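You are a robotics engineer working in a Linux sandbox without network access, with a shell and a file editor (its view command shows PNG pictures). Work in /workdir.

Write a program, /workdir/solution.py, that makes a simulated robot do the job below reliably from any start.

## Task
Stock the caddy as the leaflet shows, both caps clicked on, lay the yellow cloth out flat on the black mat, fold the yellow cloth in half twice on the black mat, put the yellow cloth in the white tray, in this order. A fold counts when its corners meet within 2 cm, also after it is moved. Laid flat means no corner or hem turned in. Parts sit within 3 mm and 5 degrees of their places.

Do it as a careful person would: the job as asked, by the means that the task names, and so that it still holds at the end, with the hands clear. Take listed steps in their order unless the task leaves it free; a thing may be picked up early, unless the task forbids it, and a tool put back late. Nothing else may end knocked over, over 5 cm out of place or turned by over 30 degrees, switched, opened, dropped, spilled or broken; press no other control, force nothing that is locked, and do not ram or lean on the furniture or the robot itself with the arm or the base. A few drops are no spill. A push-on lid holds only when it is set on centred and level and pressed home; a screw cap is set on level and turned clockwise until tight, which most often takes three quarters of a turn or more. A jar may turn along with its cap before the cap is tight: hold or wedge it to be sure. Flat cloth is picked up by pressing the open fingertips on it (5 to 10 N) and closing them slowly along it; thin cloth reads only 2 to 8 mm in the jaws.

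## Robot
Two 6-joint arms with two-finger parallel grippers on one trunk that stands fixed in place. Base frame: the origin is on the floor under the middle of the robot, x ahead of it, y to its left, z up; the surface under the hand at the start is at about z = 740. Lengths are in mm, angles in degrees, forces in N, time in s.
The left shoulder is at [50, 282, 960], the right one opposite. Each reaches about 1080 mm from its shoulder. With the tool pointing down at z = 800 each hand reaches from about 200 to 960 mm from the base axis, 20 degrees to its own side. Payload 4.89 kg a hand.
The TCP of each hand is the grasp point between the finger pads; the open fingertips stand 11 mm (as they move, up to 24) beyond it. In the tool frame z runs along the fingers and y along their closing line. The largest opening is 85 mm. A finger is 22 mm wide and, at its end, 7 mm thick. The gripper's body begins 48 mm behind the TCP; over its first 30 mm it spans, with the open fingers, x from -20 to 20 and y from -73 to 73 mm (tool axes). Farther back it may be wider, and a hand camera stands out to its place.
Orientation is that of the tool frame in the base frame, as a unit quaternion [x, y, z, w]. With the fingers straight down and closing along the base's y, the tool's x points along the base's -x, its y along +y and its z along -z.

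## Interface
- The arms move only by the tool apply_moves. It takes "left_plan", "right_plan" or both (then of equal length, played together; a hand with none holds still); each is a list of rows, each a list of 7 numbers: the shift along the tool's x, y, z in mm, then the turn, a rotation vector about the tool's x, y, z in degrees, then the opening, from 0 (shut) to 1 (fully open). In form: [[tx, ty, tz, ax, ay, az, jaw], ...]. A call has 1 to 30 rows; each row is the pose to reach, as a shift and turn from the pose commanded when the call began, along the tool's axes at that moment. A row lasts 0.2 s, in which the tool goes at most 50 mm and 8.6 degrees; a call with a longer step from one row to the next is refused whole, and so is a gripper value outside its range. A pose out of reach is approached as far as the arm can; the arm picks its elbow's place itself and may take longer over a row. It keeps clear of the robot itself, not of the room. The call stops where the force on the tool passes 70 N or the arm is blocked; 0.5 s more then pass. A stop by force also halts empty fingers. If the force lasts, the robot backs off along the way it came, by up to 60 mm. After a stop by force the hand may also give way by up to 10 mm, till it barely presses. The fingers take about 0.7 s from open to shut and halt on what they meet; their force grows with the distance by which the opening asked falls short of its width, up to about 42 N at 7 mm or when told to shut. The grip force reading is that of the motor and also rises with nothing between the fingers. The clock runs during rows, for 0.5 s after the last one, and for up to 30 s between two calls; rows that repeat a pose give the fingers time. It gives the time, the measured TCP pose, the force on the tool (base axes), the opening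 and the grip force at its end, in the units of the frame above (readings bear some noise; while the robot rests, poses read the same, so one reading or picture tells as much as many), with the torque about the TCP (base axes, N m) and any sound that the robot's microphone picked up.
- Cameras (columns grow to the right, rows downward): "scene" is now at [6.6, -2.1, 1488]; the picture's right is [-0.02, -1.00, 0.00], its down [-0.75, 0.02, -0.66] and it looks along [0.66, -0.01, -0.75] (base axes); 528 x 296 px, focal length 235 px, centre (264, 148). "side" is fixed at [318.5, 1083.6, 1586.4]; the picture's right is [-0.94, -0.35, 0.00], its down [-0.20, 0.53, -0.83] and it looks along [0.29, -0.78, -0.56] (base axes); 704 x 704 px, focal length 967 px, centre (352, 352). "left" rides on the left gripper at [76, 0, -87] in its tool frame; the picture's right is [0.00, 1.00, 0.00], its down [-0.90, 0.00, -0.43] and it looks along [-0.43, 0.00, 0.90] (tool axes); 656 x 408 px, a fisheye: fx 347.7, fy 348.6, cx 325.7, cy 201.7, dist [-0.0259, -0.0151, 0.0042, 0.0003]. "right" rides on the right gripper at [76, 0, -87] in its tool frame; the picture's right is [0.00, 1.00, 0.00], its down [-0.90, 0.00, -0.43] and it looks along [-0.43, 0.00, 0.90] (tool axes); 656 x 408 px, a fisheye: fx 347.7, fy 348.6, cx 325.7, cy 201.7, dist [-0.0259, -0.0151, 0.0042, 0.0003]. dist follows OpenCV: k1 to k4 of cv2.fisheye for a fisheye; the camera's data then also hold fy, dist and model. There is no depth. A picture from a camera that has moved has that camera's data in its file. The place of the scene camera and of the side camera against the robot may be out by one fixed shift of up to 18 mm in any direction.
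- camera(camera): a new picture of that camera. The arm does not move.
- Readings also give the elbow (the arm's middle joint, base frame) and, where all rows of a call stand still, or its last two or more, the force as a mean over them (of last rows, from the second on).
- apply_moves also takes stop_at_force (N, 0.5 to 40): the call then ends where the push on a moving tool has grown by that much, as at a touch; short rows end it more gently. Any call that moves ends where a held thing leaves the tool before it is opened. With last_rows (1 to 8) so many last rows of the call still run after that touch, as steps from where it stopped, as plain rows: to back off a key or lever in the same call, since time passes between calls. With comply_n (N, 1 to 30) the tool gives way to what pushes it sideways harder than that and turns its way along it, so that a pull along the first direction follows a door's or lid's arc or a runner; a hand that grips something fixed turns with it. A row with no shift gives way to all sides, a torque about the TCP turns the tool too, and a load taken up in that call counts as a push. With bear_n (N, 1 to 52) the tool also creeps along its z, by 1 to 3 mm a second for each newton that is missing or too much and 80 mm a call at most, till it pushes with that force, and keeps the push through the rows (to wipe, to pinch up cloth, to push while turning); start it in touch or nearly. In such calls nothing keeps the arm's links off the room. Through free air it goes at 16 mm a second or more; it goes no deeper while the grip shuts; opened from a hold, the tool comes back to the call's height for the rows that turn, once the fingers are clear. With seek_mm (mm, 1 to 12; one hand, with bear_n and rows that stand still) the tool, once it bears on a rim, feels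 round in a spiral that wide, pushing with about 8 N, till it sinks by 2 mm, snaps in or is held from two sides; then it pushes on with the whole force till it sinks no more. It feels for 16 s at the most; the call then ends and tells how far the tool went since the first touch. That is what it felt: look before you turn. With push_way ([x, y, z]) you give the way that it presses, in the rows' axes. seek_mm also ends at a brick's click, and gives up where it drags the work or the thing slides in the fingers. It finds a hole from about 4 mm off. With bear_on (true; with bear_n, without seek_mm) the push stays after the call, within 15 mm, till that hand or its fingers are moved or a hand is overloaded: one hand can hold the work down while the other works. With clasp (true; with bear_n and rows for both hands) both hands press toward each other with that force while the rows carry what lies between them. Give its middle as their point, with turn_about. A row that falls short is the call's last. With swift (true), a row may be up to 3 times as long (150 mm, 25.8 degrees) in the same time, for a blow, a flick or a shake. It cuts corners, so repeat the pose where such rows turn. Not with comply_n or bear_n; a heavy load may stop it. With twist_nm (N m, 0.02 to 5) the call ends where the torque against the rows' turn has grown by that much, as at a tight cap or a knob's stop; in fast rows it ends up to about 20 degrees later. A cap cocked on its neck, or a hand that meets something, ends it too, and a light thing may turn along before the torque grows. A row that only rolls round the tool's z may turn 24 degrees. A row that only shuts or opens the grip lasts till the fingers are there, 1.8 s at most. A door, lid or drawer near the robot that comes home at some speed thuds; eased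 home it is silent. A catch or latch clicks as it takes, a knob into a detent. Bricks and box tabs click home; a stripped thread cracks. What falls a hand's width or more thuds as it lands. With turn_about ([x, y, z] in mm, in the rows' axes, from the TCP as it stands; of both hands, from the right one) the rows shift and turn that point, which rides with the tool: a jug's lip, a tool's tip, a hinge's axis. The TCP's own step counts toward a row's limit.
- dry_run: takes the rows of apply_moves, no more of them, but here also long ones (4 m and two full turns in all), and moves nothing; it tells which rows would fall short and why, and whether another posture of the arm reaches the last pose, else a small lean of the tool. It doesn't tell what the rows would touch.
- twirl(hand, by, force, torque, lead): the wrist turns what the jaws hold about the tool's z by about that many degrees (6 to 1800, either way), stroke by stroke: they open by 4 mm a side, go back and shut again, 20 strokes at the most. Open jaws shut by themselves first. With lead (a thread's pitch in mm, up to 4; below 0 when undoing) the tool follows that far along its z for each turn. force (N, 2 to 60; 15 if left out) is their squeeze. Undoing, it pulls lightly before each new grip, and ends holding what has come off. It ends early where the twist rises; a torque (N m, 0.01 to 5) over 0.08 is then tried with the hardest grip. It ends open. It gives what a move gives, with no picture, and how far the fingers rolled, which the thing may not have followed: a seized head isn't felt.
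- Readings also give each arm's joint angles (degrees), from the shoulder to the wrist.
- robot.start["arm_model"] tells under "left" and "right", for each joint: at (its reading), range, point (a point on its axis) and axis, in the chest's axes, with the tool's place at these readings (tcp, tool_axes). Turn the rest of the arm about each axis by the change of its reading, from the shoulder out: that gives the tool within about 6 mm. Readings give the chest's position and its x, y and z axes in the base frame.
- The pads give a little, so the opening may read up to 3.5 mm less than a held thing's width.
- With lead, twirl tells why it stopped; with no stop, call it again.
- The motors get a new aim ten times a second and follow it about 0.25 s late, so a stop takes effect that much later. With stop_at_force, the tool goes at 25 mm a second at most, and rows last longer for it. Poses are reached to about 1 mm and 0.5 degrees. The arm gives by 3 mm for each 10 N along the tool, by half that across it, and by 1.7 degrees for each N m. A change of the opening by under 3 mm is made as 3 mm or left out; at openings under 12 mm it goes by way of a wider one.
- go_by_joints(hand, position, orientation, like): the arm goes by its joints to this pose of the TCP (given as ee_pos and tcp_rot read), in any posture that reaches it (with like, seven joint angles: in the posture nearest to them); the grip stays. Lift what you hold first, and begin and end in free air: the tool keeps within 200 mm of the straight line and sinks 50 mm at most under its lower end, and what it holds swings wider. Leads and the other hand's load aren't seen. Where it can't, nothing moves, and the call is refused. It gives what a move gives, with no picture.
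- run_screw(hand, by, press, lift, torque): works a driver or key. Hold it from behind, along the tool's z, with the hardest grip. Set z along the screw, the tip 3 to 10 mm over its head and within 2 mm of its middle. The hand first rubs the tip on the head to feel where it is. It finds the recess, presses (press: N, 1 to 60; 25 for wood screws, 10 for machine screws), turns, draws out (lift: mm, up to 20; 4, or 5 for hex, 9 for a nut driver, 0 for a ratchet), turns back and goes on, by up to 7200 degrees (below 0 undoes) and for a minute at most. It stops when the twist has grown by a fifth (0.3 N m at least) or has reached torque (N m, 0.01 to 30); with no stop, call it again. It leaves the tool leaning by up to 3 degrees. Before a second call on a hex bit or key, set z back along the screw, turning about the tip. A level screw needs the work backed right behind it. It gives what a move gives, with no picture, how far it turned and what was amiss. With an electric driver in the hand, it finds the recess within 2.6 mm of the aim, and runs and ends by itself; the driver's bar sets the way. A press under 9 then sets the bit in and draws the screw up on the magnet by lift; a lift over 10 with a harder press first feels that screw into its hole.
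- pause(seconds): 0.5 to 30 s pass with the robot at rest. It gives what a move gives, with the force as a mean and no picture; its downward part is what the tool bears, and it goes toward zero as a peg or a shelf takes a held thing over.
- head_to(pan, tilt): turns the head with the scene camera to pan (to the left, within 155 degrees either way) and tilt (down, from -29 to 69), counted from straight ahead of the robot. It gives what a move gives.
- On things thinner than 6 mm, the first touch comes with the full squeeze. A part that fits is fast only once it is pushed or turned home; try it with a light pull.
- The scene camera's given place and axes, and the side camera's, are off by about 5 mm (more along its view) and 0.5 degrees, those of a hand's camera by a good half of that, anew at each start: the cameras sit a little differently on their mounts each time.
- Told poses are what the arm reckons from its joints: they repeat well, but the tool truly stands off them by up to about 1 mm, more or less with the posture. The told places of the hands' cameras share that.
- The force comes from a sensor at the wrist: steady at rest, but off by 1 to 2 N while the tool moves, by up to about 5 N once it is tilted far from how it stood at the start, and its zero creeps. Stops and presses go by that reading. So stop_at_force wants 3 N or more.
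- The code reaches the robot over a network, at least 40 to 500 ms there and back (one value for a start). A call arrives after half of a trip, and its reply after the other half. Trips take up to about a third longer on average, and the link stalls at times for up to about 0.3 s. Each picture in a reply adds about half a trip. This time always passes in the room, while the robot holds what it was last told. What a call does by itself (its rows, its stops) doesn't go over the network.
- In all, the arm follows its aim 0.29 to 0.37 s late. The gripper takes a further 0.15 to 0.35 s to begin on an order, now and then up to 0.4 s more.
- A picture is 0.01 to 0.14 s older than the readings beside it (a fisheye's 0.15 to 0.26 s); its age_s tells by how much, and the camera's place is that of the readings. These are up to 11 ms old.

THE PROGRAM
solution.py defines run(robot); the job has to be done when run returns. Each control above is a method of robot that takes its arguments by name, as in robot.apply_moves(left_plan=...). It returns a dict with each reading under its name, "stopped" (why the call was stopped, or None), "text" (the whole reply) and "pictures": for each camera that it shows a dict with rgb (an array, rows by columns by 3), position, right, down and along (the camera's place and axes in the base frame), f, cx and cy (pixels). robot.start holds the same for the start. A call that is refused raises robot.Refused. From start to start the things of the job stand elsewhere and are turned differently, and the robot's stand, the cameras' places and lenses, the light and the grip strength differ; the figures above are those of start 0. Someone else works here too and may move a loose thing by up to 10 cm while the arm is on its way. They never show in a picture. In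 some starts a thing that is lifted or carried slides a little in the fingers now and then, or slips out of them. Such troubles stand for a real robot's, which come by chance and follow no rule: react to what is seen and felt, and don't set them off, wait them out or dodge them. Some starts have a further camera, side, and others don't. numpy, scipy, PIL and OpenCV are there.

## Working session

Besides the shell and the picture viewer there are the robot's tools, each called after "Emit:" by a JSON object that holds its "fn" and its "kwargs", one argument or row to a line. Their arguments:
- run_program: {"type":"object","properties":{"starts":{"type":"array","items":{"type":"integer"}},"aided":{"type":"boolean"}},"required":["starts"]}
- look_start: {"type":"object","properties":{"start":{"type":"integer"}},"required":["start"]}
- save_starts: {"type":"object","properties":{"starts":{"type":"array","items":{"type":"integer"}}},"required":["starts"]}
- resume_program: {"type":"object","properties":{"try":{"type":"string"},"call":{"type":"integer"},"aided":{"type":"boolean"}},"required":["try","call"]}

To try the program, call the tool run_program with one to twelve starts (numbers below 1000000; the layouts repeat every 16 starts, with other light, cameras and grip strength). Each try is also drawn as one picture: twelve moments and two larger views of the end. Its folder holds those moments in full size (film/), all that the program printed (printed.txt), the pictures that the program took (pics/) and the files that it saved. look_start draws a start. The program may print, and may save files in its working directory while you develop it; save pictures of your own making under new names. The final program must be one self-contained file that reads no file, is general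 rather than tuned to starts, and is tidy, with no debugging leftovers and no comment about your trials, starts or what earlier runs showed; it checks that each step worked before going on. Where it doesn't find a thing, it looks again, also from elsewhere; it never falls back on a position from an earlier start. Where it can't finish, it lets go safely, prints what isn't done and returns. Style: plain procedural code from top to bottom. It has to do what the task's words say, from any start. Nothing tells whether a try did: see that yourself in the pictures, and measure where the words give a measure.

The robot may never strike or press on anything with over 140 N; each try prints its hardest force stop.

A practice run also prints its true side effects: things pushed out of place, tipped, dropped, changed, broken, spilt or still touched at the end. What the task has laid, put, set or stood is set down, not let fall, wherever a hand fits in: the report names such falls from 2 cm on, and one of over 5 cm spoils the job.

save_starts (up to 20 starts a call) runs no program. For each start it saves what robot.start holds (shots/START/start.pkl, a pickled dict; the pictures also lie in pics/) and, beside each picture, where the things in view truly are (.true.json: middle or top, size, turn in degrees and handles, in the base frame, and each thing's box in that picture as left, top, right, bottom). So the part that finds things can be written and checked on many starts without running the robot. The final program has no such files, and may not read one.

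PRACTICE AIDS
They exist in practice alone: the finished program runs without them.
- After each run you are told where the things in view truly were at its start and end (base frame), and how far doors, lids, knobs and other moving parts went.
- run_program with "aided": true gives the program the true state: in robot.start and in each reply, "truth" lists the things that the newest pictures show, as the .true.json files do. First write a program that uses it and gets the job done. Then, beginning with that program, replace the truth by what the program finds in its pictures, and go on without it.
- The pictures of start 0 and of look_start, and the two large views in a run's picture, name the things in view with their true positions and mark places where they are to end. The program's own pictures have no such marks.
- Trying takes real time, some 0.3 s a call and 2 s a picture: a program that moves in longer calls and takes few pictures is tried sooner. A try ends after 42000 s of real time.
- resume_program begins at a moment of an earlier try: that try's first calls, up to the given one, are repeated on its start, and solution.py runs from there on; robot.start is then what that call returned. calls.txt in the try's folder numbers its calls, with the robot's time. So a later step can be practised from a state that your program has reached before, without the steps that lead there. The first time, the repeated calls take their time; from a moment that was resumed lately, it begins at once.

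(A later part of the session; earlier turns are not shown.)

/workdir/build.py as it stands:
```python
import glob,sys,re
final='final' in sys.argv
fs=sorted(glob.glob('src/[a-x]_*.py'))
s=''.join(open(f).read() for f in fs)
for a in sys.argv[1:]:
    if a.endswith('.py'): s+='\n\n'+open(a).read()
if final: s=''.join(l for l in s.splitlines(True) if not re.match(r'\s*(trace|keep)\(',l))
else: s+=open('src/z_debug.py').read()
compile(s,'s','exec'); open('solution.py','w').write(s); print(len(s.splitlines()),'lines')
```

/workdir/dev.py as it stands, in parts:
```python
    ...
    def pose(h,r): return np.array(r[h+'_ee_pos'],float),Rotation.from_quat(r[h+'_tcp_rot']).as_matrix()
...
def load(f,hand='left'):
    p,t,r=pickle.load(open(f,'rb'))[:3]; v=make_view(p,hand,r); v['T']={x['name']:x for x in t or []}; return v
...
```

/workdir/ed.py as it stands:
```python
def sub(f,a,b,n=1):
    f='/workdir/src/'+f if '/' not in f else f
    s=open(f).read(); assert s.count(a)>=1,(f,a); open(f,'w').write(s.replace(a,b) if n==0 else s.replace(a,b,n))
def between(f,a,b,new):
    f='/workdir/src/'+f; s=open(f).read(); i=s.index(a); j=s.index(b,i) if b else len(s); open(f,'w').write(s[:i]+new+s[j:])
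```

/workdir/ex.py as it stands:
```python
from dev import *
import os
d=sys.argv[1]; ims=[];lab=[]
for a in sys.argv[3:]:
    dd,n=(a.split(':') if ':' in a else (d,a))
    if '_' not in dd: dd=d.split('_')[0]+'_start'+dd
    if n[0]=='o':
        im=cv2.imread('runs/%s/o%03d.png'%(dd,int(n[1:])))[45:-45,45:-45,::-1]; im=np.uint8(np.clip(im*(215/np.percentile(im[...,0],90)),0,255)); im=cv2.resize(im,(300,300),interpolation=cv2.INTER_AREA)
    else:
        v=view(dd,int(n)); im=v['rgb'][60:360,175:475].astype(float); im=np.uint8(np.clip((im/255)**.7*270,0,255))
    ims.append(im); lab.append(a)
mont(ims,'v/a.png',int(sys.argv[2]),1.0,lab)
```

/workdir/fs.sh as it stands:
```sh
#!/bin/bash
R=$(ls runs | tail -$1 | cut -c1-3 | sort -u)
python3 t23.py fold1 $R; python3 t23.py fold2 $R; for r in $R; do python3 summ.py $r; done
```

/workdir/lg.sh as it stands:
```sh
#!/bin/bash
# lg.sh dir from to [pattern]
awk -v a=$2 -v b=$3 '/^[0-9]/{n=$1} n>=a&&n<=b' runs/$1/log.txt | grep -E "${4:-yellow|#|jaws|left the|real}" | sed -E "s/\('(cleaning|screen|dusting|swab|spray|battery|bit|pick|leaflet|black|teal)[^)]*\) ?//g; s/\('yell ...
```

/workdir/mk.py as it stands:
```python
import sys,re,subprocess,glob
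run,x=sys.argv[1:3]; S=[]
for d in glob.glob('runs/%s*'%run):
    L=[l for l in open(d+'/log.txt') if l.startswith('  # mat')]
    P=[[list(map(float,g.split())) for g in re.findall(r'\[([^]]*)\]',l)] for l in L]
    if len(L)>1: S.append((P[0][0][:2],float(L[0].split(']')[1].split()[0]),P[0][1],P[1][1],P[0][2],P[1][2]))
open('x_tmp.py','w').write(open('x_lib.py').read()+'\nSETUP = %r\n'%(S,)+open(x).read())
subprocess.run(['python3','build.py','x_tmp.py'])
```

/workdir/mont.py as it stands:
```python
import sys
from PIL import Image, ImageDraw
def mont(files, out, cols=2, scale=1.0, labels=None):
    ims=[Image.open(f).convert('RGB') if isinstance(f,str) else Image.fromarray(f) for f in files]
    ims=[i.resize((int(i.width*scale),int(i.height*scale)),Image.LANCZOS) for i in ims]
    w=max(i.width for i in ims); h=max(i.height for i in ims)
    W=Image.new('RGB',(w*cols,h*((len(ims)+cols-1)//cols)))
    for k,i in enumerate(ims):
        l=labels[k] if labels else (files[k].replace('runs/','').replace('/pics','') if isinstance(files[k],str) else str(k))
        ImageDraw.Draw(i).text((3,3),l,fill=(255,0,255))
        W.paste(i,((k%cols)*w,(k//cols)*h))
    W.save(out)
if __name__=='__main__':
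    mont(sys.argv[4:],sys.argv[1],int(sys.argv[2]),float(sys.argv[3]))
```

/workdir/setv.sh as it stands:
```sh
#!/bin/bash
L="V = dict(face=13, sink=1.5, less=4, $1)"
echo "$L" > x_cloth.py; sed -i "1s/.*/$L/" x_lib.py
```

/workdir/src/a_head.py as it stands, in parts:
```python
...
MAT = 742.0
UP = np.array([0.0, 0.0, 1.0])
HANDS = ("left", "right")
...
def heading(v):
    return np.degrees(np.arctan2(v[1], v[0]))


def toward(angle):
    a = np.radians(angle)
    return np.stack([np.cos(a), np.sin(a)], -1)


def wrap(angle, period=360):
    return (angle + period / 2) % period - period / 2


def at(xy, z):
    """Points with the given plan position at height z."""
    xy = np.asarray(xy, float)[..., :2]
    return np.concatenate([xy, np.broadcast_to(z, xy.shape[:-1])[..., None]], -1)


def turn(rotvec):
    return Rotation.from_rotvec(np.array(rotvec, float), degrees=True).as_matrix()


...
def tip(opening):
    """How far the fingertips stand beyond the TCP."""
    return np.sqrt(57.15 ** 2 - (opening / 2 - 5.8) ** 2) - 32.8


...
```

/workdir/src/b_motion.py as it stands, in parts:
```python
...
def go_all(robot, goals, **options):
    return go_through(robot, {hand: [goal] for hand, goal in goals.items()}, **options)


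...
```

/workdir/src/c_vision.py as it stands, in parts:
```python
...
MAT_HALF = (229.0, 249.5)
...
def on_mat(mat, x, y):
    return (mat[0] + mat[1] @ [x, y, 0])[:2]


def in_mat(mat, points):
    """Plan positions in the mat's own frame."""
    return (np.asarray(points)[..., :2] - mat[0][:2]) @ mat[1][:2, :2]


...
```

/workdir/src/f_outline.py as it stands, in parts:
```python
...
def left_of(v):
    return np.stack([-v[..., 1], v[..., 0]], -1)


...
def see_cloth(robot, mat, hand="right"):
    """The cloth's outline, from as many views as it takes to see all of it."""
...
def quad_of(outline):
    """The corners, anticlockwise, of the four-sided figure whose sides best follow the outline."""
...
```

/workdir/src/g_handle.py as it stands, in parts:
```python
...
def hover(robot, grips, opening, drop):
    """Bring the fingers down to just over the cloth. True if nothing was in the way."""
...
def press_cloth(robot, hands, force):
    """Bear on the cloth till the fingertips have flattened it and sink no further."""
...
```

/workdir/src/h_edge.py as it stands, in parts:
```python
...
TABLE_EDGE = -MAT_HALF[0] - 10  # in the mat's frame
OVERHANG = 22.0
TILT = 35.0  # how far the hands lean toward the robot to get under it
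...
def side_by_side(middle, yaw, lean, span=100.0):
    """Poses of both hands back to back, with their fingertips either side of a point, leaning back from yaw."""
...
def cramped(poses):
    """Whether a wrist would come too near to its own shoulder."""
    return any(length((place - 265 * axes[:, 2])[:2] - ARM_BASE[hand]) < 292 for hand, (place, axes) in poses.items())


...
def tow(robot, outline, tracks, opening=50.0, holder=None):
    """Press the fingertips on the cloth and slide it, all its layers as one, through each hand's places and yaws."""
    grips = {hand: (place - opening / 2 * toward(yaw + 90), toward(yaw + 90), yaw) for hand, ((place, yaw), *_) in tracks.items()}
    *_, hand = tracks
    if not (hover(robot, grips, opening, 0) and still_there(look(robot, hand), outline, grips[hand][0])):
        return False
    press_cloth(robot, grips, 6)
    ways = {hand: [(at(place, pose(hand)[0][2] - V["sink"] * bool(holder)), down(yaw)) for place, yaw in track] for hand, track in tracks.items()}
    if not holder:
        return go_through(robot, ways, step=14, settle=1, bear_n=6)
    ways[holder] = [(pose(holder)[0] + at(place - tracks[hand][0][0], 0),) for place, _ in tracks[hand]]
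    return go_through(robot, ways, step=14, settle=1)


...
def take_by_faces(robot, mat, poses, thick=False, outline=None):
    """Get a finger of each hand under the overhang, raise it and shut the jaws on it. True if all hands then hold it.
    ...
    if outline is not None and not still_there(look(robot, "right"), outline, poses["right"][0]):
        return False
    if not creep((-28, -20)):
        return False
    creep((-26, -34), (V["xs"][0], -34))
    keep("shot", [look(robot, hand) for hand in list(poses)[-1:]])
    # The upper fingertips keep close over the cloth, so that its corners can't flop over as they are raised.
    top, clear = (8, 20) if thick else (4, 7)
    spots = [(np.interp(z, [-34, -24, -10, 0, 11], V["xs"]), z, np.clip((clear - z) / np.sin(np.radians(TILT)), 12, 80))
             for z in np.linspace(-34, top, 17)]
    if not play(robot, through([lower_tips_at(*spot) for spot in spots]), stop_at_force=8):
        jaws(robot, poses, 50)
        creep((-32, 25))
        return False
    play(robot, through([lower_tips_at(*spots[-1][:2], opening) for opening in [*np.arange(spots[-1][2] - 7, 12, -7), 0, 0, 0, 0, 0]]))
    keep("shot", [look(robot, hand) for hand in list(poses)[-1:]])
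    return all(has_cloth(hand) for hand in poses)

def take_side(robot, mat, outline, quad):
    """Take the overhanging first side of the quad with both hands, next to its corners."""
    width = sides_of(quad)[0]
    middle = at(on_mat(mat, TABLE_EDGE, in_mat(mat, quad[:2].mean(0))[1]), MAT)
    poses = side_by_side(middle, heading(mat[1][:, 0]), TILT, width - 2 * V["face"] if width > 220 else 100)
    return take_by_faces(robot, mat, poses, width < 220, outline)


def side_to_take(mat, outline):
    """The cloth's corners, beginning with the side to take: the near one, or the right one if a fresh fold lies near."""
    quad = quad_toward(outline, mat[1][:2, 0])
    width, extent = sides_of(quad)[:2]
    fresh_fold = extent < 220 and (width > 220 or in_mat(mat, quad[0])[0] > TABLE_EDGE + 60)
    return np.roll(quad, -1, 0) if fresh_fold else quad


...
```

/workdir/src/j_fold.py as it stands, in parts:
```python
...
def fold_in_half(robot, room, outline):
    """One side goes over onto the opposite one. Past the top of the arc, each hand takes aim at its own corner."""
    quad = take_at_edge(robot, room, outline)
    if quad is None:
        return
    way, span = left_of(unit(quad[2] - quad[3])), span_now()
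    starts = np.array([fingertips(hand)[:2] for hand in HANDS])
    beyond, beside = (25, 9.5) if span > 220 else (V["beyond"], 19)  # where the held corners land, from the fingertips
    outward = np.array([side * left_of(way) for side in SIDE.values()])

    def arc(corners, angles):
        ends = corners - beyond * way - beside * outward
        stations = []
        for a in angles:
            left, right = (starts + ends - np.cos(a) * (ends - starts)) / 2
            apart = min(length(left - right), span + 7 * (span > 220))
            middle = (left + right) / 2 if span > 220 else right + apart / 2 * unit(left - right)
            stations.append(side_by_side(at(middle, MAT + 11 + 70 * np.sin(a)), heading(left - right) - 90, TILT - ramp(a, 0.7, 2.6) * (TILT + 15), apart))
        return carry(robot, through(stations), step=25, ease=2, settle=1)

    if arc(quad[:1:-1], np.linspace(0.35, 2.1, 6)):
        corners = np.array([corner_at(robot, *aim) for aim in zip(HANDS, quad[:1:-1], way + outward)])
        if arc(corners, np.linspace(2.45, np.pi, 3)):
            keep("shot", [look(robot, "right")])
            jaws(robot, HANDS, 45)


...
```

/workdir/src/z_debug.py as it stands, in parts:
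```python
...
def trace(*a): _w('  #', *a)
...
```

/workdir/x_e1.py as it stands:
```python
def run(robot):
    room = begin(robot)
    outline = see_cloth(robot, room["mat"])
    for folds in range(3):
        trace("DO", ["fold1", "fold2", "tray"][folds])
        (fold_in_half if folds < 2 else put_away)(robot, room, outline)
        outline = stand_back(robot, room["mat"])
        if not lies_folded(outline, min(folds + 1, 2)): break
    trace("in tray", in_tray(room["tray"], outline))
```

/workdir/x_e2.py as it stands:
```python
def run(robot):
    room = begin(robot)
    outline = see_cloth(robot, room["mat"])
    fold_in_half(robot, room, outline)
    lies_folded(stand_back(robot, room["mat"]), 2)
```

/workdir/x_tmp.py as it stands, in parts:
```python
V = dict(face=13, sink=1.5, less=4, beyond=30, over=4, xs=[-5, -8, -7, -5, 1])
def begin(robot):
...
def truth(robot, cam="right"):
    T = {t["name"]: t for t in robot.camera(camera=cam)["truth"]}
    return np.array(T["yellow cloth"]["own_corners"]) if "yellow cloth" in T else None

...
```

```bash
cd /workdir && ./lg.sh 091_start234 52 73 '.' | cut -c1-150; python3 ex.py 091_start234 4 o37 o53 58 61 64 66 o73 090_start235:o70
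```

```text
52 see_cloth/go_through 8 t753 2s r [564,-321,1077] F[0,0,0] w49.9 g0  
53 CAM right stand_back/see_cloth
  # outline 4 True 0.50 [-271.04  -75.51] [30.16 97.33]
  # TRUE [[402,-74,728],[396,-64,736],[682,-34,744],[685,-33,743]] 0.50 756.00 CENTRE 531.53 20.91 gaps [3,14,283,286,288,291]
  # edge [29.1  23.31] -7.13 (-70,10)
54 take_by_faces/go_through 20 t759 3s l [407,49,799] F[-1,0,0] w80.4 g0 r [409,-54,800] F[1,0,-1] w80.0 g0  
55 CAM right take_side/take_by_faces
  # still there 1.00 148
56 creep/go_through 9 t763 4s l [408,48,755] F[-1,0,0] w80.4 g0 r [413,-53,755] F[1,0,0] w80.0 g0  
57 creep/go_through 7 t765 4s l [431,49,741] F[-1,0,0] w80.4 g0 r [436,-53,741] F[0,-1,0] w80.0 g0  
58 CAM right take_side/take_by_faces [[405,-74,727],[396,-63,736],[682,-34,744],[685,-33,743]],0.49,757.0)
59 take_side/take_by_faces 17 t770 12s l [405,50,775] F[0,0,-1] w19.9 g1 r [410,-54,775] F[0,0,0] w20.8 g0  
60 take_side/take_by_faces 6 t773 9s l [397,49,770] F[-1,0,0] w3.6 g12 r [402,-55,769] F[0,0,0] w2.9 g43  
61 CAM right take_side/take_by_faces [[413,-62,753],[396,-56,780],[671,-30,745],[674,-29,743]],0.47,782.0)
62 carry/go_through 12 t778 16s l [587,77,837] F[0,-1,0] w3.6 g11 r [594,-25,837] F[-1,0,0] w2.9 g43  
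63 CAM left fold_in_half/corner_at [[594,-33,818],[595,-26,849],[669,-31,745],[672,-31,743]],0.24,852.0)
  # corner left [660.3  112.66] [-12.93  -0.07]
64 CAM right fold_in_half/corner_at [[594,-32,818],[595,-26,849],[669,-31,745],[672,-31,743]],0.24,852.0)
  # corner right [669.77 -28.17] [-15.51   2.99]
65 carry/go_through 6 t781 12s l [638,91,776] F[2,0,2] w3.6 g11 r [644,-14,776] F[-1,0,1] w2.9 g43  
66 CAM right fold_in_half [[639,-21,757],[647,-14,787],[670,-31,745],[672,-31,743]],0.23,790.0)
67 fold_in_half/jaws 1 t784 10s l [638,91,776] F[1,0,0] w45.1 g0 r [644,-14,776] F[0,0,0] w44.9 g0  
68 rise/go_through 7 t787 5s l [638,92,899] F[1,0,0] w45.1 g0 r [644,-13,899] F[0,1,0] w44.9 g0  
69 park/go_through 13 t790 1s l [429,439,999] F[0,0,0] w85.2 g0  
70 see_cloth/go_through 15 t795 2s r [552,-42,1076] F[0,0,0] w44.9 g0  
71 CAM right stand_back/see_cloth [[689,-11,755],[705,1,743],[670,-31,745],[672,-31,743]],0.29,766.0)
72 see_cloth/go_through 6 t798 1s r [721,-56,1082] F[0,0,0] w44.9 g0  
73 CAM right stand_back/see_cloth
  # outline 2 True 0.29 [-118.38  -54.23] [ 51.87 117.1 ]
  # TRUE [[689,-11,755],[705,1,743],[670,-31,745],[672,-31,743]] 0.29 766.00 CENTRE 617.67 44.10 gaps [3,23,29,29,46,47]
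  # folded? 2 [ 1.1   7.76 13.37 20.32] 17.30 24.52
  # in tray False
real time 232.69
```

View /workdir/v/a.png

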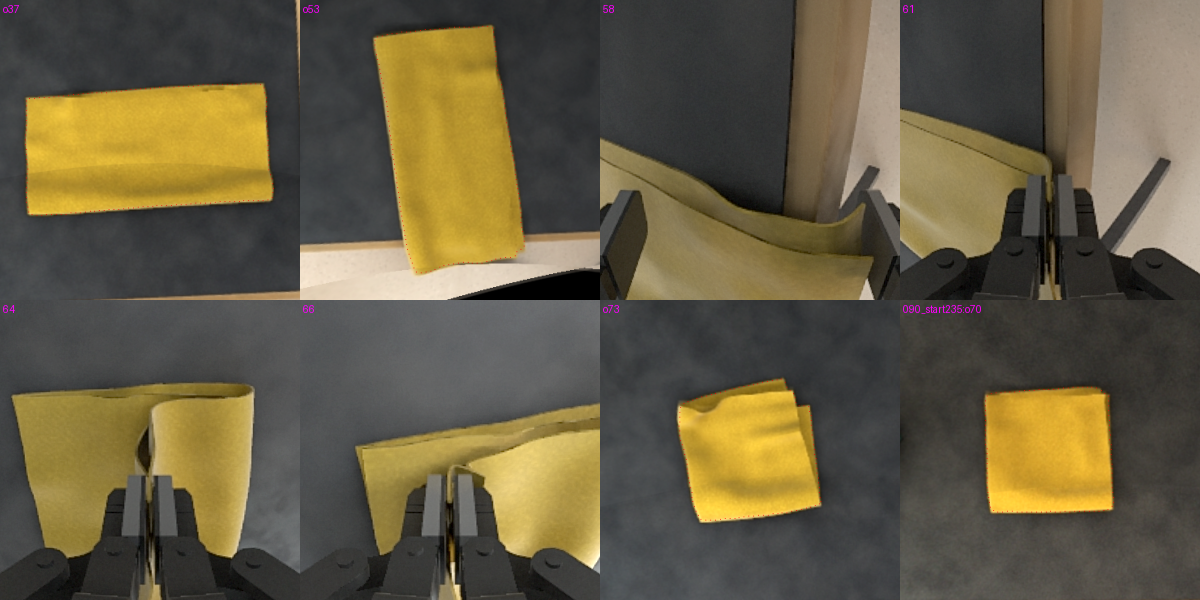

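```bash
cd /workdir && cat > x_e5.py <<'E'
def run(robot):
    room = begin(robot)
    mat = room["mat"]
    outline = see_cloth(robot, mat)
    quad = quad_of(outline); c = quad.mean(0); yaw = heading(mat[1][:, 0]) + 90
    grips = {"left": (c + 100 * toward(yaw) - 25 * toward(yaw - 90), toward(yaw - 90), yaw - 180), "right": (c - 100 * toward(yaw) - 25 * toward(yaw + 90), toward(yaw + 90), yaw)}
    hover(robot, grips, 50, 0)
    press_cloth(robot, grips, 6)
    a = truth(robot); s = 1
    for step, force in ((14, 6), (14, 6), (40, 6), (40, 6), (14, 3), (14, 3), (40, 3), (40, 3), (14, 10), (14, 10)):
        press_cloth(robot, grips, force)
        z = [pose(h)[0][2] - tip(50) - MAT for h in HANDS]
        go_all(robot, {h: (pose(h)[0] + s * 120 * mat[1][:, 0],) for h in HANDS}, step=step, settle=1, bear_n=force)
        b = truth(robot)
        trace("SLIP", step, force, s, np.array(z), np.round((b - a) @ mat[1][:, 0] - s * 120) * s, b[:, 2])
        a = b; s = -s
E
python3 mk.py 088 x_e5.py
```

```text
1803 lines
```

Emit:
{"fn": "resume_program", "kwargs": {
  "try": "091_start234",
  "call": 309,
  "aided": true
}}

```text
start 234: the program ran to its end; ended at 797 s after 40 calls; force stops 0; side effects: polish cloth is still touched; picture: runs/092_start234/film.png
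truly, at the start (base frame, mm): cleaning caddy middle [627.0, 406.0, 756.0], turned -164.0 degrees; screen spray middle [761.0, 353.0, 792.0], turned 1.0 degrees; dusting brush middle [484.0, 330.0, 787.0], turned -70.0 degrees; swab tube middle [700.0, 296.0, 773.0], turned 176.0 degrees; spray cap middle [567.0, 301.0, 754.0], turned 152.0 degrees; swab tube top middle [476.0, 413.0, 750.0], turned 157.0 degrees; yellow cloth middle [932.0, -305.0, 765.0], its own corners [[919.0, -321.0, 742.0], [1030.0, -302.0, 742.0], [907.0, -366.0, 741.0], [839.0, -339.0, 741.0]], 19% lying open; black mat top [652.0, 14.0, 742.0], turned -88.0 degrees; white tray top [597.0, -354.0, 744.0], turned -88.0 degrees; white tray middle [597.0, -354.0, 752.0], turned -88.0 degrees
truly, at the end (base frame, mm): cleaning caddy middle [627.0, 406.0, 756.0], turned -164.0 degrees; screen spray middle [673.0, 419.0, 797.0], turned 2.0 degrees; dusting brush middle [625.0, 404.0, 793.0], turned -70.0 degrees; swab tube middle [583.0, 392.0, 779.0], turned 175.0 degrees; spray cap middle [673.0, 419.0, 840.0], turned 132.0 degrees; swab tube top middle [583.0, 392.0, 813.0], turned 156.0 degrees; yellow cloth middle [612.0, -45.0, 745.0], its own corners [[690.0, -187.0, 743.0], [689.0, -185.0, 746.0], [671.0, 104.0, 745.0], [669.0, 104.0, 743.0]], 50% lying open; black mat top [652.0, 14.0, 742.0], turned -88.0 degrees; white tray top [597.0, -354.0, 744.0], turned -88.0 degrees; white tray middle [597.0, -354.0, 752.0], turned -88.0 degrees; leaflet middle [1001.0, 31.0, 873.0], turned -86.0 degrees; bit packet middle [675.0, -531.0, 748.0], turned -2.0 degrees; battery packet middle [555.0, -536.0, 748.0], turned 5.0 degrees; pick tin middle [770.0, -527.0, 748.0], turned -88.0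 degrees
```

```bash
cd /workdir && grep -E "SLIP|TRUE" runs/092*/log.txt; grep "go_through" runs/092*/log.txt | tail -10 | cut -c1-170
```

```text
  # TRUE [[689, -189, 743], [685, -187, 746], [673, 103, 745], [672, 105, 743]] 0.51 756.00 CENTRE 608.78 -46.59 gaps [3, 5, 290, 292, 292, 294]
  # SLIP 14 6 1 [1.77 1.07] [-2. -1. -3. -3.] [743. 746. 744. 743.]
  # SLIP 14 6 -1 [1.57 0.87] [-7. -4. -4. -5.] [743. 746. 745. 743.]
  # SLIP 40 6 1 [1.57 1.07] [-6. -4. -3. -3.] [743. 746. 744. 743.]
  # SLIP 40 6 -1 [1.87 0.97] [-6. -4. -3. -3.] [743. 746. 745. 743.]
  # SLIP 14 3 1 [1.87 1.27] [-8. -3. -2. -3.] [743. 746. 744. 743.]
  # SLIP 14 3 -1 [1.97 1.17] [-4. -1. -1. -1.] [743. 746. 745. 743.]
  # SLIP 40 3 1 [1.97 1.37] [-5. -1. -3. -7.] [743. 746. 744. 743.]
  # SLIP 40 3 -1 [2.27 0.97] [-1. -1.  0. -3.] [743. 746. 744. 743.]
  # SLIP 14 10 1 [1.77 0.77] [-4. -4. -4. -5.] [743. 746. 744. 743.]
  # SLIP 14 10 -1 [1.77 0.37] [-8. -7. -5. -6.] [743. 746. 745. 743.]
12 go_through 10 t740 11s l [724.7, 60.4, 764.5] F[-3, -1, 6] w50.9 g1 r [733.8, -138.5, 763.9] F[-3, 0, 5] w50.9 g0  
15 go_through 10 t747 11s l [607.4, 55.8, 764.6] F[4, 0, 6] w50.9 g1 r [615.8, -143.8, 764.0] F[2, 1, 6] w50.4 g1  
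18 go_through 5 t753 6s l [725.4, 60.9, 764.9] F[-3, 0, 5] w50.9 g1 r [733.9, -138.4, 764.0] F[-3, 0, 5] w50.4 g0  
21 go_through 5 t758 7s l [607.6, 55.5, 764.5] F[4, 0, 6] w50.9 g2 r [616.4, -143.7, 763.7] F[2, 0, 7] w50.9 g1  
24 go_through 10 t765 10s l [725.4, 60.5, 765.1] F[-1, 0, 2] w50.4 g1 r [734.5, -138.7, 764.2] F[-2, 0, 3] w50.4 g0  
27 go_through 10 t772 14s l [605.4, 55.5, 764.9] F[2, 0, 3] w50.4 g0 r [614.5, -143.6, 764.5] F[1, 1, 2] w49.9 g0  
30 go_through 5 t777 9s l [725.9, 60.4, 765.2] F[-2, 0, 4] w50.4 g0 r [734.4, -138.6, 764.0] F[-2, 0, 3] w49.9 g0  
33 go_through 5 t783 8s l [605.7, 55.4, 765.2] F[3, 0, 2] w50.4 g0 r [614.6, -143.6, 764.2] F[2, 0, 3] w50.4 g1  
36 go_through 10 t790 7s l [724.0, 59.9, 764.8] F[-4, 0, 9] w49.9 g3 r [732.9, -138.1, 763.4] F[-5, 0, 10] w50.9 g3  
39 go_through 10 t796 13s l [607.6, 55.5, 764.4] F[5, 1, 11] w50.4 g3 r [616.5, -143.5, 763.5] F[5, 0, 11] w51.1 g3  
```

```bash
cd /workdir && cat > t24.py <<'E'
from dev import *
import json
import dev
print(MAT_HALF)
for s in range(16):
    T={t['name']:t for f in glob.glob('shots/%d/pics/*.true.json'%s)+glob.glob('shots/%d/*.true.json'%s) for t in (lambda j: j if isinstance(j,list) else j.get('things',j.get('truth')))(json.load(open(f)))}
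    m=T['black mat']; mat=(np.array(m['top'],float),turn(UP*wrap(m['yaw'],90)))
    out=[]
    for tilt in (35,45,55,65):
        r=[y for y in range(-70,131,5) if not cramped(side_by_side(at(on_mat(mat,TABLE_EDGE-OVERHANG,y),MAT),heading(mat[1][:,0]),tilt))]
        out.append((r[0],r[-1]) if r else None)
    print(s,m['top'][:2],wrap(m['yaw'],90),'edge',on_mat(mat,TABLE_EDGE,0).round(),out,'caddy',in_mat(mat,np.array(T['cleaning caddy']['centre'][:2])).round())
E
python3 t24.py
```

```text
(229.0, 249.5)
0 [683.0, -21.0] -1.0 edge [444. -17.] [(-70, 130), (-70, 105), (-60, 90), (-50, 75)] caddy [ 97. 356.]
1 [704.0, -37.0] 2.0 edge [465. -45.] [(-70, 130), (-60, 130), (-35, 130), (-20, 125)] caddy [ 93. 335.]
2 [618.0, -2.0] -4.0 edge [380.  15.] [(-70, 55), (-70, 35), (-70, 20), (-70, 15)] caddy [ 41. 263.]
3 [683.0, 35.0] 7.0 edge [446.   6.] [(-70, 120), (-70, 105), (-60, 95), (-45, 90)] caddy [  2. 267.]
4 [584.0, 41.0] 4.0 edge [346.  24.] [(-70, 50), (-65, 40), (-55, 40), (-50, 40)] caddy [ 44. 333.]
5 [654.0, 117.0] 3.0 edge [415. 104.] [(-70, 0), (-70, -20), (-70, -30), (-70, -35)] caddy [  1. 330.]
6 [558.0, -3.0] -7.0 edge [321.  26.] [(-70, 10), (-70, -5), (-70, -10), (-70, -15)] caddy [-17. 276.]
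7 [697.0, -37.0] 0.0 edge [458. -37.] [(-70, 130), (-65, 130), (-45, 120), (-30, 105)] caddy [ 65. 393.]
8 [595.0, 105.0] 6.0 edge [357.  80.] [(-70, 5), (-70, -5), (-70, -5), (-70, -5)] caddy [ 96. 256.]
9 [556.0, -87.0] 2.0 edge [317. -95.] [(50, 130), (55, 130), (60, 130), (60, 130)] caddy [ 63. 364.]
10 [652.0, 14.0] 2.0 edge [413.   6.] [(-70, 95), (-70, 75), (-60, 65), (-50, 55)] caddy [-11. 393.]
11 [692.0, 84.0] 0.0 edge [453.  84.] [(-70, 45), (-70, 15), (-70, -5), (-70, -15)] caddy [-68. 263.]
12 [621.0, 53.0] 3.0 edge [382.  40.] [(-70, 45), (-70, 30), (-70, 25), (-70, 20)] caddy [170. 362.]
13 [602.0, -15.0] 0.0 edge [363. -15.] [(-55, 85), (-40, 70), (-35, 65), (-30, 60)] caddy [ 30. 360.]
14 [674.0, -55.0] -7.0 edge [437. -26.] [(-70, 130), (-70, 105), (-70, 75), (-65, 60)] caddy [ 67. 282.]
15 [599.0, 79.0] 6.0 edge [361.  54.] [(-70, 30), (-70, 25), (-70, 20), (-70, 20)] caddy [-11. 368.]
```

View /workdir/start0/pics/000_side.png

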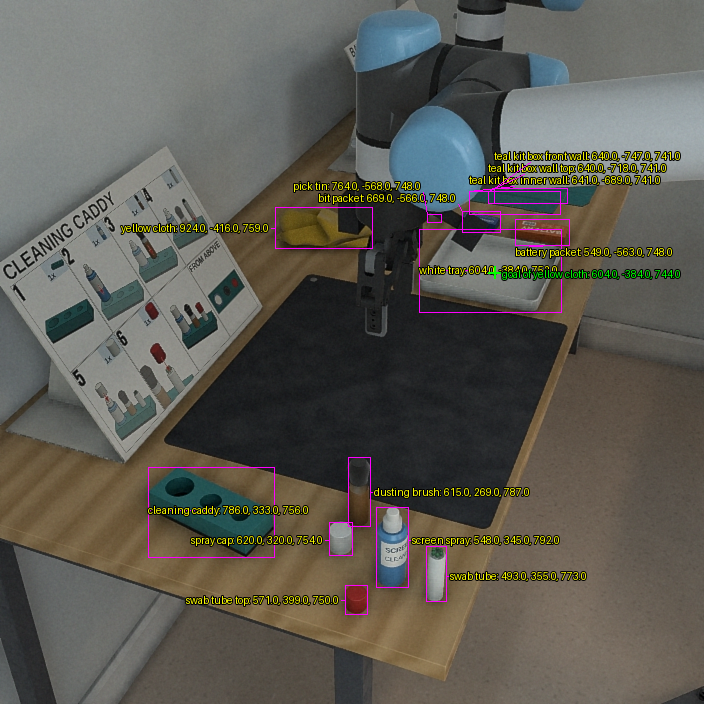

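```bash
cd /workdir && python3 - <<'E'
from ed import *
sub('h_edge.py','[-34, -24, -10, 0, 11]','V["zs"]')
sub('h_edge.py','''    press_cloth(robot, grips, 6)
''','''    press_cloth(robot, grips, 6 if holder else 10)
''')
sub('h_edge.py','settle=1, bear_n=6)','settle=1, bear_n=10)')
E
./setv.sh "beyond=26, over=0, xs=[-3, -4, -13, -13, -6], zs=[-34, -28, -16, -2, 11]"; python3 mk.py 088 x_e2.py
```

```text
1792 lines
```

Emit:
{"fn": "resume_program", "kwargs": {
  "try": "088_start235",
  "call": 291,
  "aided": true
}}

```text
start 235: the program ran to its end; ended at 599 s after 26 calls; force stops 0; side effects: none; picture: runs/093_start235/film.png
truly, at the start (base frame, mm): cleaning caddy middle [624.0, 347.0, 758.0], turned -39.0 degrees; screen spray middle [757.0, 410.0, 792.0], turned 102.0 degrees; dusting brush middle [837.0, 482.0, 787.0], turned 87.0 degrees; swab tube middle [496.0, 387.0, 773.0], turned -35.0 degrees; spray cap middle [579.0, 457.0, 754.0], turned 111.0 degrees; swab tube top middle [524.0, 451.0, 750.0], turned 31.0 degrees; yellow cloth middle [916.0, -341.0, 761.0], its own corners [[905.0, -341.0, 741.0], [1033.0, -357.0, 742.0], [865.0, -395.0, 768.0], [814.0, -316.0, 741.0]], 22% lying open; black mat top [692.0, 84.0, 742.0], turned -90.0 degrees; white tray top [624.0, -281.0, 744.0], turned -90.0 degrees; bit packet middle [695.0, -461.0, 748.0], turned -4.0 degrees; white tray middle [624.0, -281.0, 752.0], turned -90.0 degrees; pick tin middle [790.0, -460.0, 748.0], turned -90.0 degrees; battery packet middle [575.0, -462.0, 748.0], turned 3.0 degrees; teal kit box inner wall middle [671.0, -585.0, 741.0], turned to -0.0 degrees (shut 90.0, open 0.0); teal kit box wall top middle [671.0, -614.0, 741.0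], turned to -0.0 degrees (shut 90.0, open 0.0); teal kit box front wall middle [672.0, -643.0, 741.0], turned to -0.0 degrees (shut 90.0, open 0.0)
truly, at the end (base frame, mm): cleaning caddy middle [624.0, 347.0, 758.0], turned -39.0 degrees; screen spray middle [588.0, 378.0, 798.0], turned 102.0 degrees; dusting brush middle [626.0, 347.0, 794.0], turned 87.0 degrees; swab tube middle [661.0, 319.0, 781.0], turned -36.0 degrees; spray cap middle [588.0, 379.0, 841.0], turned -59.0 degrees; swab tube top middle [661.0, 319.0, 815.0], turned -170.0 degrees; yellow cloth middle [656.0, 101.0, 746.0], its own corners [[714.0, 27.0, 752.0], [725.0, 30.0, 745.0], [726.0, 28.0, 743.0], [728.0, 35.0, 743.0]], 27% lying open; black mat top [692.0, 84.0, 742.0], turned -90.0 degrees; white tray top [624.0, -281.0, 744.0], turned -90.0 degrees; leaflet middle [1044.0, 153.0, 873.0], turned -92.0 degrees
truly, parts that move: teal kit box inner wall turns from 90 (shut) to 0 (open) degrees: -0 at the start, -0 to -0 on the way, -0 at the end; teal kit box wall top turns from 90 (shut) to 0 (open) degrees: -0 at the start, -0 to -0 on the way, -0 at the end; teal kit box front wall turns from 90 (shut) to 0 (open) degrees: -0 at the start, -0 to -0 on the way, -0 at the end
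```

Emit:
{"fn": "resume_program", "kwargs": {
  "try": "088_start236",
  "call": 370,
  "aided": true
}}

```text
start 236: the program ran to its end; ended at 858 s after 30 calls; force stops 0; side effects: none; picture: runs/094_start236/film.png
truly, at the start (base frame, mm): cleaning caddy middle [772.0, 423.0, 756.0], turned -150.0 degrees; screen spray middle [655.0, 368.0, 792.0], turned -106.0 degrees; dusting brush middle [443.0, 408.0, 787.0], turned 29.0 degrees; swab tube middle [428.0, 331.0, 773.0], turned -173.0 degrees; spray cap middle [544.0, 409.0, 754.0], turned -91.0 degrees; swab tube top middle [552.0, 459.0, 750.0], turned 160.0 degrees; yellow cloth middle [827.0, -258.0, 762.0], its own corners [[810.0, -275.0, 741.0], [918.0, -250.0, 742.0], [744.0, -300.0, 756.0], [725.0, -297.0, 741.0]], 17% lying open; black mat top [621.0, 53.0, 742.0], turned -87.0 degrees; white tray top [568.0, -315.0, 744.0], turned -87.0 degrees; white tray middle [568.0, -315.0, 752.0], turned -87.0 degrees; bit packet middle [647.0, -491.0, 748.0], turned -1.0 degrees; battery packet middle [527.0, -497.0, 748.0], turned 6.0 degrees; pick tin middle [742.0, -487.0, 748.0], turned -87.0 degrees
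truly, at the end (base frame, mm): cleaning caddy middle [772.0, 423.0, 756.0], turned -150.0 degrees; screen spray middle [812.0, 446.0, 797.0], turned -106.0 degrees; dusting brush middle [770.0, 422.0, 793.0], turned 29.0 degrees; swab tube middle [732.0, 399.0, 779.0], turned -172.0 degrees; spray cap middle [812.0, 446.0, 840.0], turned -116.0 degrees; swab tube top middle [732.0, 399.0, 813.0], turned 160.0 degrees; yellow cloth middle [590.0, 65.0, 747.0], its own corners [[661.0, -7.0, 749.0], [663.0, 6.0, 743.0], [640.0, -6.0, 756.0], [657.0, -8.0, 750.0]], 26% lying open; black mat top [621.0, 53.0, 742.0], turned -87.0 degrees; white tray top [568.0, -315.0, 744.0], turned -87.0 degrees; leaflet middle [972.0, 48.0, 873.0], turned -88.0 degrees
truly, parts that move: teal kit box right front ear turns from 90 (shut) to 0 (open) degrees: -0 at the start, -0 to -0 on the way, -0 at the end; teal kit box inner wall turns from 90 (shut) to 0 (open) degrees: -0 at the start, -0 to -0 on the way, -0 at the end; teal kit box wall top turns from 90 (shut) to 0 (open) degrees: -0 at the start, -0 to -0 on the way, -0 at the end; teal kit box front wall turns from 90 (shut) to 0 (open) degrees: -0 at the start, -0 to -0 on the way, -0 at the end
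```

Emit:
{"fn": "resume_program", "kwargs": {
  "try": "091_start234",
  "call": 325,
  "aided": true
}}

```text
start 234: the program ran to its end; ended at 813 s after 29 calls; force stops 0; side effects: none; picture: runs/095_start234/film.png
truly, at the start (base frame, mm): cleaning caddy middle [627.0, 406.0, 756.0], turned -164.0 degrees; screen spray middle [761.0, 353.0, 792.0], turned 1.0 degrees; dusting brush middle [484.0, 330.0, 787.0], turned -70.0 degrees; swab tube middle [700.0, 296.0, 773.0], turned 176.0 degrees; spray cap middle [567.0, 301.0, 754.0], turned 152.0 degrees; swab tube top middle [476.0, 413.0, 750.0], turned 157.0 degrees; yellow cloth middle [932.0, -305.0, 765.0], its own corners [[919.0, -321.0, 742.0], [1030.0, -302.0, 742.0], [907.0, -366.0, 741.0], [839.0, -339.0, 741.0]], 19% lying open; black mat top [652.0, 14.0, 742.0], turned -88.0 degrees; white tray top [597.0, -354.0, 744.0], turned -88.0 degrees; white tray middle [597.0, -354.0, 752.0], turned -88.0 degrees
truly, at the end (base frame, mm): cleaning caddy middle [627.0, 406.0, 756.0], turned -164.0 degrees; screen spray middle [673.0, 419.0, 797.0], turned 2.0 degrees; dusting brush middle [625.0, 404.0, 793.0], turned -70.0 degrees; swab tube middle [583.0, 392.0, 779.0], turned 175.0 degrees; spray cap middle [673.0, 419.0, 840.0], turned 132.0 degrees; swab tube top middle [583.0, 392.0, 813.0], turned 156.0 degrees; yellow cloth middle [604.0, 37.0, 748.0], its own corners [[677.0, -19.0, 752.0], [686.0, -14.0, 744.0], [674.0, -32.0, 745.0], [676.0, -32.0, 743.0]], 26% lying open; black mat top [652.0, 14.0, 742.0], turned -88.0 degrees; white tray top [597.0, -354.0, 744.0], turned -88.0 degrees; leaflet middle [1001.0, 31.0, 873.0], turned -86.0 degrees
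```

```bash
cd /workdir && sed -i 's/    outline = see_cloth(robot, room\["mat"\])/    outline = see_cloth(robot, room["mat"]); trace("DO fold2")/' x_e2.py; for d in runs/09[345]*; do sed -i '0,/# edge/s//# DO fold2\n  # edge/' $d/log.txt; done; ./fs.sh 3
```

```text
093:235 over [23,19] droop [[-1,-17,-17],[-9,-17,-1]] jaws [[-7,-16,8],[-7,-16,9]] land [[15,-23],[26,-20]] far [[1,4,0],[-1,-4,0]] near [[-13,-4,9],[-2,-2,2]] max 18
094:236 over [20,16] droop [[2,-17,-14],[-7,-20,-2]] jaws [[0,-15,-3],[-7,-18,9]] land [[6,-20],[23,-23]] far [[1,6,0],[-1,-6,6]] near [[-22,-4,13],[-5,-7,7]] max 29
095:234 over [30,23] droop [[-7,-18,-15],[-13,-7,-7]] jaws [[-9,-12,12],[-12,-4,18]] land [[27,-9],[36,-4]] far [[1,0,0],[-1,0,2]] near [[2,13,9],[12,18,1]] max 22
235  | fold2 l3r2 >27@26g18
236  | fold2 l2r2 >26@30g29
234  | fold2 l4r2 >26@29g22
```

```bash
cd /workdir && python3 - <<'E'
from ed import *
between('h_edge.py','def take_side','def side_to_take','''def take_side(robot, mat, outline):
    """Take the side that overhangs the table's edge with both hands, next to its corners."""
    x, y = in_mat(mat, outline).T
    right, left = np.sort(y[np.abs(x - TABLE_EDGE - 5) < 5])[[0, -1]]
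    folded = left - right < 220
    inset, span = (21, 100) if folded else (13, left - right - 26)
    poses = side_by_side(at(on_mat(mat, TABLE_EDGE, right + inset + span / 2), MAT), heading(mat[1][:, 0]), TILT, span)
    return take_by_faces(robot, mat, poses, folded, outline)


''')
sub('h_edge.py','take_side(robot, mat, outline, quad):\n            return','take_side(robot, mat, outline):\n            return')
sub('j_fold.py','''    beyond, beside = (25, 9.5) if span > 220 else (V["beyond"], 19)  # where the held corners land, from the fingertips
''','''    landing = np.array(V["l1"] if span > 220 else V["l2"]) @ [way, left_of(way)]
''')
sub('j_fold.py','ends = corners - beyond * way - beside * outward','ends = corners - landing')
E
./setv.sh "l1=[[26, 8], [21, -11]], l2=[[28, 19], [28, -19]], over=2, xs=[-3, -4, -12, -9, 1], zs=[-34, -28, -17, -6, 11]"; python3 mk.py 088 x_e1.py
```

```text
1798 lines
```

Emit:
{"fn": "resume_program", "kwargs": {
  "try": "088_start239",
  "call": 248,
  "aided": true
}}

```text
start 239: the program ran to its end; ended at 694 s after 123 calls; force stops 0; side effects: none; picture: runs/096_start239/film.png
truly, at the start (base frame, mm): cleaning caddy middle [550.0, 444.0, 756.0], turned -81.0 degrees; screen spray middle [352.0, 342.0, 792.0], turned -21.0 degrees; dusting brush middle [625.0, 437.0, 787.0], turned -32.0 degrees; swab tube middle [418.0, 347.0, 773.0], turned 76.0 degrees; spray cap middle [478.0, 422.0, 754.0], turned 66.0 degrees; swab tube top middle [388.0, 451.0, 750.0], turned -26.0 degrees; yellow cloth middle [877.0, -245.0, 762.0], its own corners [[864.0, -262.0, 742.0], [975.0, -243.0, 742.0], [850.0, -294.0, 756.0], [776.0, -287.0, 741.0]], 19% lying open; black mat top [599.0, 79.0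, 742.0], turned -84.0 degrees; white tray top [567.0, -291.0, 744.0], turned -84.0 degrees; white tray middle [567.0, -291.0, 752.0], turned -84.0 degrees; bit packet middle [655.0, -463.0, 748.0], turned 2.0 degrees; battery packet middle [535.0, -475.0, 748.0], turned 9.0 degrees; pick tin middle [749.0, -453.0, 748.0], turned -84.0 degrees; leaflet middle [942.0, 180.0, 873.0], turned -82.0 degrees; teal kit box inner wall middle [642.0, -589.0, 741.0], turned to -0.0 degrees (shut 90.0, open 0.0)
truly, at the end (base frame, mm): cleaning caddy middle [550.0, 444.0, 756.0], turned -81.0 degrees; screen spray middle [543.0, 490.0, 797.0], turned -55.0 degrees; dusting brush middle [550.0, 441.0, 793.0], turned -97.0 degrees; swab tube middle [559.0, 397.0, 779.0], turned 72.0 degrees; spray cap middle [543.0, 490.0, 840.0], turned 141.0 degrees; swab tube top middle [559.0, 397.0, 813.0], turned -36.0 degrees; yellow cloth middle [574.0, -286.0, 748.0], its own corners [[512.0, -360.0, 754.0], [512.0, -363.0, 748.0], [510.0, -365.0, 746.0], [511.0, -362.0, 745.0]], 25% lying open; black mat top [599.0, 79.0, 742.0], turned -84.0 degrees; white tray top [567.0, -291.0, 744.0], turned -84.0 degrees; leaflet middle [942.0, 180.0, 873.0], turned -82.0 degrees
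truly, parts that move: teal kit box inner wall turns from 90 (shut) to 0 (open) degrees: -0 at the start, -0 to -0 on the way, -0 at the end; teal kit box right front ear turns from 90 (shut) to 0 (open) degrees: -0 at the start, -0 to -0 on the way, -0 at the end; teal kit box wall top turns from 90 (shut) to 0 (open) degrees: -0 at the start, -0 to -0 on the way, -0 at the end; teal kit box front wall turns from 90 (shut) to 0 (open) degrees: -0 at the start, -0 to -0 on the way, -0 at the end; teal kit box left front ear turns from 90 (shut) to 0 (open) degrees: -0 at the start, -0 to -0 on the way, -0 at the end
```

Emit:
{"fn": "resume_program", "kwargs": {
  "try": "088_start235",
  "call": 243,
  "aided": true
}}

```text
start 235: the program ran to its end; ended at 676 s after 110 calls; force stops 0; side effects: none; picture: runs/097_start235/film.png
truly, at the start (base frame, mm): cleaning caddy middle [624.0, 347.0, 758.0], turned -39.0 degrees; screen spray middle [757.0, 410.0, 792.0], turned 102.0 degrees; dusting brush middle [837.0, 482.0, 787.0], turned 87.0 degrees; swab tube middle [496.0, 387.0, 773.0], turned -35.0 degrees; spray cap middle [579.0, 457.0, 754.0], turned 111.0 degrees; swab tube top middle [524.0, 451.0, 750.0], turned 31.0 degrees; yellow cloth middle [916.0, -341.0, 761.0], its own corners [[905.0, -341.0, 741.0], [1033.0, -357.0, 742.0], [865.0, -395.0, 768.0], [814.0, -316.0, 741.0]], 22% lying open; black mat top [692.0, 84.0, 742.0], turned -90.0 degrees; white tray top [624.0, -281.0, 744.0], turned -90.0 degrees; bit packet middle [695.0, -461.0, 748.0], turned -4.0 degrees; white tray middle [624.0, -281.0, 752.0], turned -90.0 degrees; pick tin middle [790.0, -460.0, 748.0], turned -90.0 degrees; battery packet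 middle [575.0, -462.0, 748.0], turned 3.0 degrees; teal kit box inner wall middle [671.0, -585.0, 741.0], turned to -0.0 degrees (shut 90.0, open 0.0); teal kit box wall top middle [671.0, -614.0, 741.0], turned to -0.0 degrees (shut 90.0, open 0.0); teal kit box front wall middle [672.0, -643.0, 741.0], turned to -0.0 degrees (shut 90.0, open 0.0)
truly, at the end (base frame, mm): cleaning caddy middle [624.0, 347.0, 758.0], turned -39.0 degrees; screen spray middle [588.0, 378.0, 798.0], turned 102.0 degrees; dusting brush middle [626.0, 347.0, 794.0], turned 87.0 degrees; swab tube middle [661.0, 319.0, 781.0], turned -36.0 degrees; spray cap middle [588.0, 379.0, 841.0], turned -59.0 degrees; swab tube top middle [661.0, 319.0, 815.0], turned -170.0 degrees; yellow cloth middle [632.0, -272.0, 749.0], its own corners [[564.0, -343.0, 760.0], [573.0, -352.0, 745.0], [564.0, -341.0, 746.0], [565.0, -338.0, 745.0]], 26% lying open; black mat top [692.0, 84.0, 742.0], turned -90.0 degrees; white tray top [624.0, -281.0, 744.0], turned -90.0 degrees; leaflet middle [1044.0, 153.0, 873.0], turned -92.0 degrees
truly, parts that move: teal kit box inner wall turns from 90 (shut) to 0 (open) degrees: -0 at the start, -0 to -0 on the way, -0 at the end; teal kit box wall top turns from 90 (shut) to 0 (open) degrees: -0 at the start, -0 to -0 on the way, -0 at the end; teal kit box front wall turns from 90 (shut) to 0 (open) degrees: -0 at the start, -0 to -0 on the way, -0 at the end; teal kit box right front ear turns from 90 (shut) to 0 (open) degrees: -0 at the start, -0 to -0 on the way, -0 at the end
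```

Emit:
{"fn": "resume_program", "kwargs": {
  "try": "088_start234",
  "call": 272,
  "aided": true
}}

```text
start 234: the program ran to its end; ended at 936 s after 136 calls; force stops 0; side effects: none; picture: runs/098_start234/film.png
truly, at the start (base frame, mm): cleaning caddy middle [627.0, 406.0, 756.0], turned -164.0 degrees; screen spray middle [761.0, 353.0, 792.0], turned 1.0 degrees; dusting brush middle [484.0, 330.0, 787.0], turned -70.0 degrees; swab tube middle [700.0, 296.0, 773.0], turned 176.0 degrees; spray cap middle [567.0, 301.0, 754.0], turned 152.0 degrees; swab tube top middle [476.0, 413.0, 750.0], turned 157.0 degrees; yellow cloth middle [932.0, -305.0, 765.0], its own corners [[919.0, -321.0, 742.0], [1030.0, -302.0, 742.0], [907.0, -366.0, 741.0], [839.0, -339.0, 741.0]], 19% lying open; black mat top [652.0, 14.0, 742.0], turned -88.0 degrees; white tray top [597.0, -354.0, 744.0], turned -88.0 degrees; white tray middle [597.0, -354.0, 752.0], turned -88.0 degrees
truly, at the end (base frame, mm): cleaning caddy middle [627.0, 406.0, 756.0], turned -164.0 degrees; screen spray middle [673.0, 419.0, 797.0], turned 2.0 degrees; dusting brush middle [625.0, 404.0, 793.0], turned -70.0 degrees; swab tube middle [583.0, 392.0, 779.0], turned 175.0 degrees; spray cap middle [673.0, 419.0, 840.0], turned 132.0 degrees; swab tube top middle [583.0, 392.0, 813.0], turned 156.0 degrees; yellow cloth middle [603.0, -345.0, 749.0], its own corners [[534.0, -421.0, 760.0], [540.0, -427.0, 745.0], [537.0, -410.0, 747.0], [538.0, -410.0, 745.0]], 28% lying open; black mat top [652.0, 14.0, 742.0], turned -88.0 degrees; white tray top [597.0, -354.0, 744.0], turned -88.0 degrees; leaflet middle [1001.0, 31.0, 873.0], turned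 -86.0 degrees
truly, parts that move: teal kit box right front ear turns from 90 (shut) to 0 (open) degrees: -0 at the start, -0 to -0 on the way, -0 at the end; teal kit box inner wall turns from 90 (shut) to 0 (open) degrees: -0 at the start, -0 to -0 on the way, -0 at the end; teal kit box wall top turns from 90 (shut) to 0 (open) degrees: -0 at the start, -0 to -0 on the way, -0 at the end; teal kit box left front ear turns from 90 (shut) to 0 (open) degrees: -0 at the start, -0 to -0 on the way, -0 at the end; teal kit box front wall turns from 90 (shut) to 0 (open) degrees: -0 at the start, -0 to -0 on the way, -0 at the end
```

Emit:
{"fn": "resume_program", "kwargs": {
  "try": "088_start236",
  "call": 319,
  "aided": true
}}

```text
start 236: the program ran to its end; ended at 939 s after 117 calls; force stops 0; side effects: none; picture: runs/099_start236/film.png
truly, at the start (base frame, mm): cleaning caddy middle [772.0, 423.0, 756.0], turned -150.0 degrees; screen spray middle [655.0, 368.0, 792.0], turned -106.0 degrees; dusting brush middle [443.0, 408.0, 787.0], turned 29.0 degrees; swab tube middle [428.0, 331.0, 773.0], turned -173.0 degrees; spray cap middle [544.0, 409.0, 754.0], turned -91.0 degrees; swab tube top middle [552.0, 459.0, 750.0], turned 160.0 degrees; yellow cloth middle [827.0, -258.0, 762.0], its own corners [[810.0, -275.0, 741.0], [918.0, -250.0, 742.0], [744.0, -300.0, 756.0], [725.0, -297.0, 741.0]], 17% lying open; black mat top [621.0, 53.0, 742.0], turned -87.0 degrees; white tray top [568.0, -315.0, 744.0], turned -87.0 degrees; white tray middle [568.0, -315.0, 752.0], turned -87.0 degrees; bit packet middle [647.0, -491.0, 748.0], turned -1.0 degrees; battery packet middle [527.0, -497.0, 748.0], turned 6.0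 degrees; pick tin middle [742.0, -487.0, 748.0], turned -87.0 degrees
truly, at the end (base frame, mm): cleaning caddy middle [772.0, 423.0, 756.0], turned -150.0 degrees; screen spray middle [812.0, 446.0, 797.0], turned -106.0 degrees; dusting brush middle [770.0, 422.0, 793.0], turned 29.0 degrees; swab tube middle [732.0, 399.0, 779.0], turned -172.0 degrees; spray cap middle [812.0, 446.0, 840.0], turned -116.0 degrees; swab tube top middle [732.0, 399.0, 813.0], turned 160.0 degrees; yellow cloth middle [578.0, -306.0, 750.0], its own corners [[515.0, -387.0, 753.0], [510.0, -383.0, 745.0], [513.0, -371.0, 758.0], [515.0, -372.0, 751.0]], 25% lying open; black mat top [621.0, 53.0, 742.0], turned -87.0 degrees; white tray top [568.0, -315.0, 744.0], turned -87.0 degrees; leaflet middle [972.0, 48.0, 873.0], turned -88.0 degrees
truly, parts that move: teal kit box right front ear turns from 90 (shut) to 0 (open) degrees: -0 at the start, -0 to -0 on the way, -0 at the end; teal kit box inner wall turns from 90 (shut) to 0 (open) degrees: -0 at the start, -0 to -0 on the way, -0 at the end; teal kit box wall top turns from 90 (shut) to 0 (open) degrees: -0 at the start, -0 to -0 on the way, -0 at the end; teal kit box front wall turns from 90 (shut) to 0 (open) degrees: -0 at the start, -0 to -0 on the way, -0 at the end
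```

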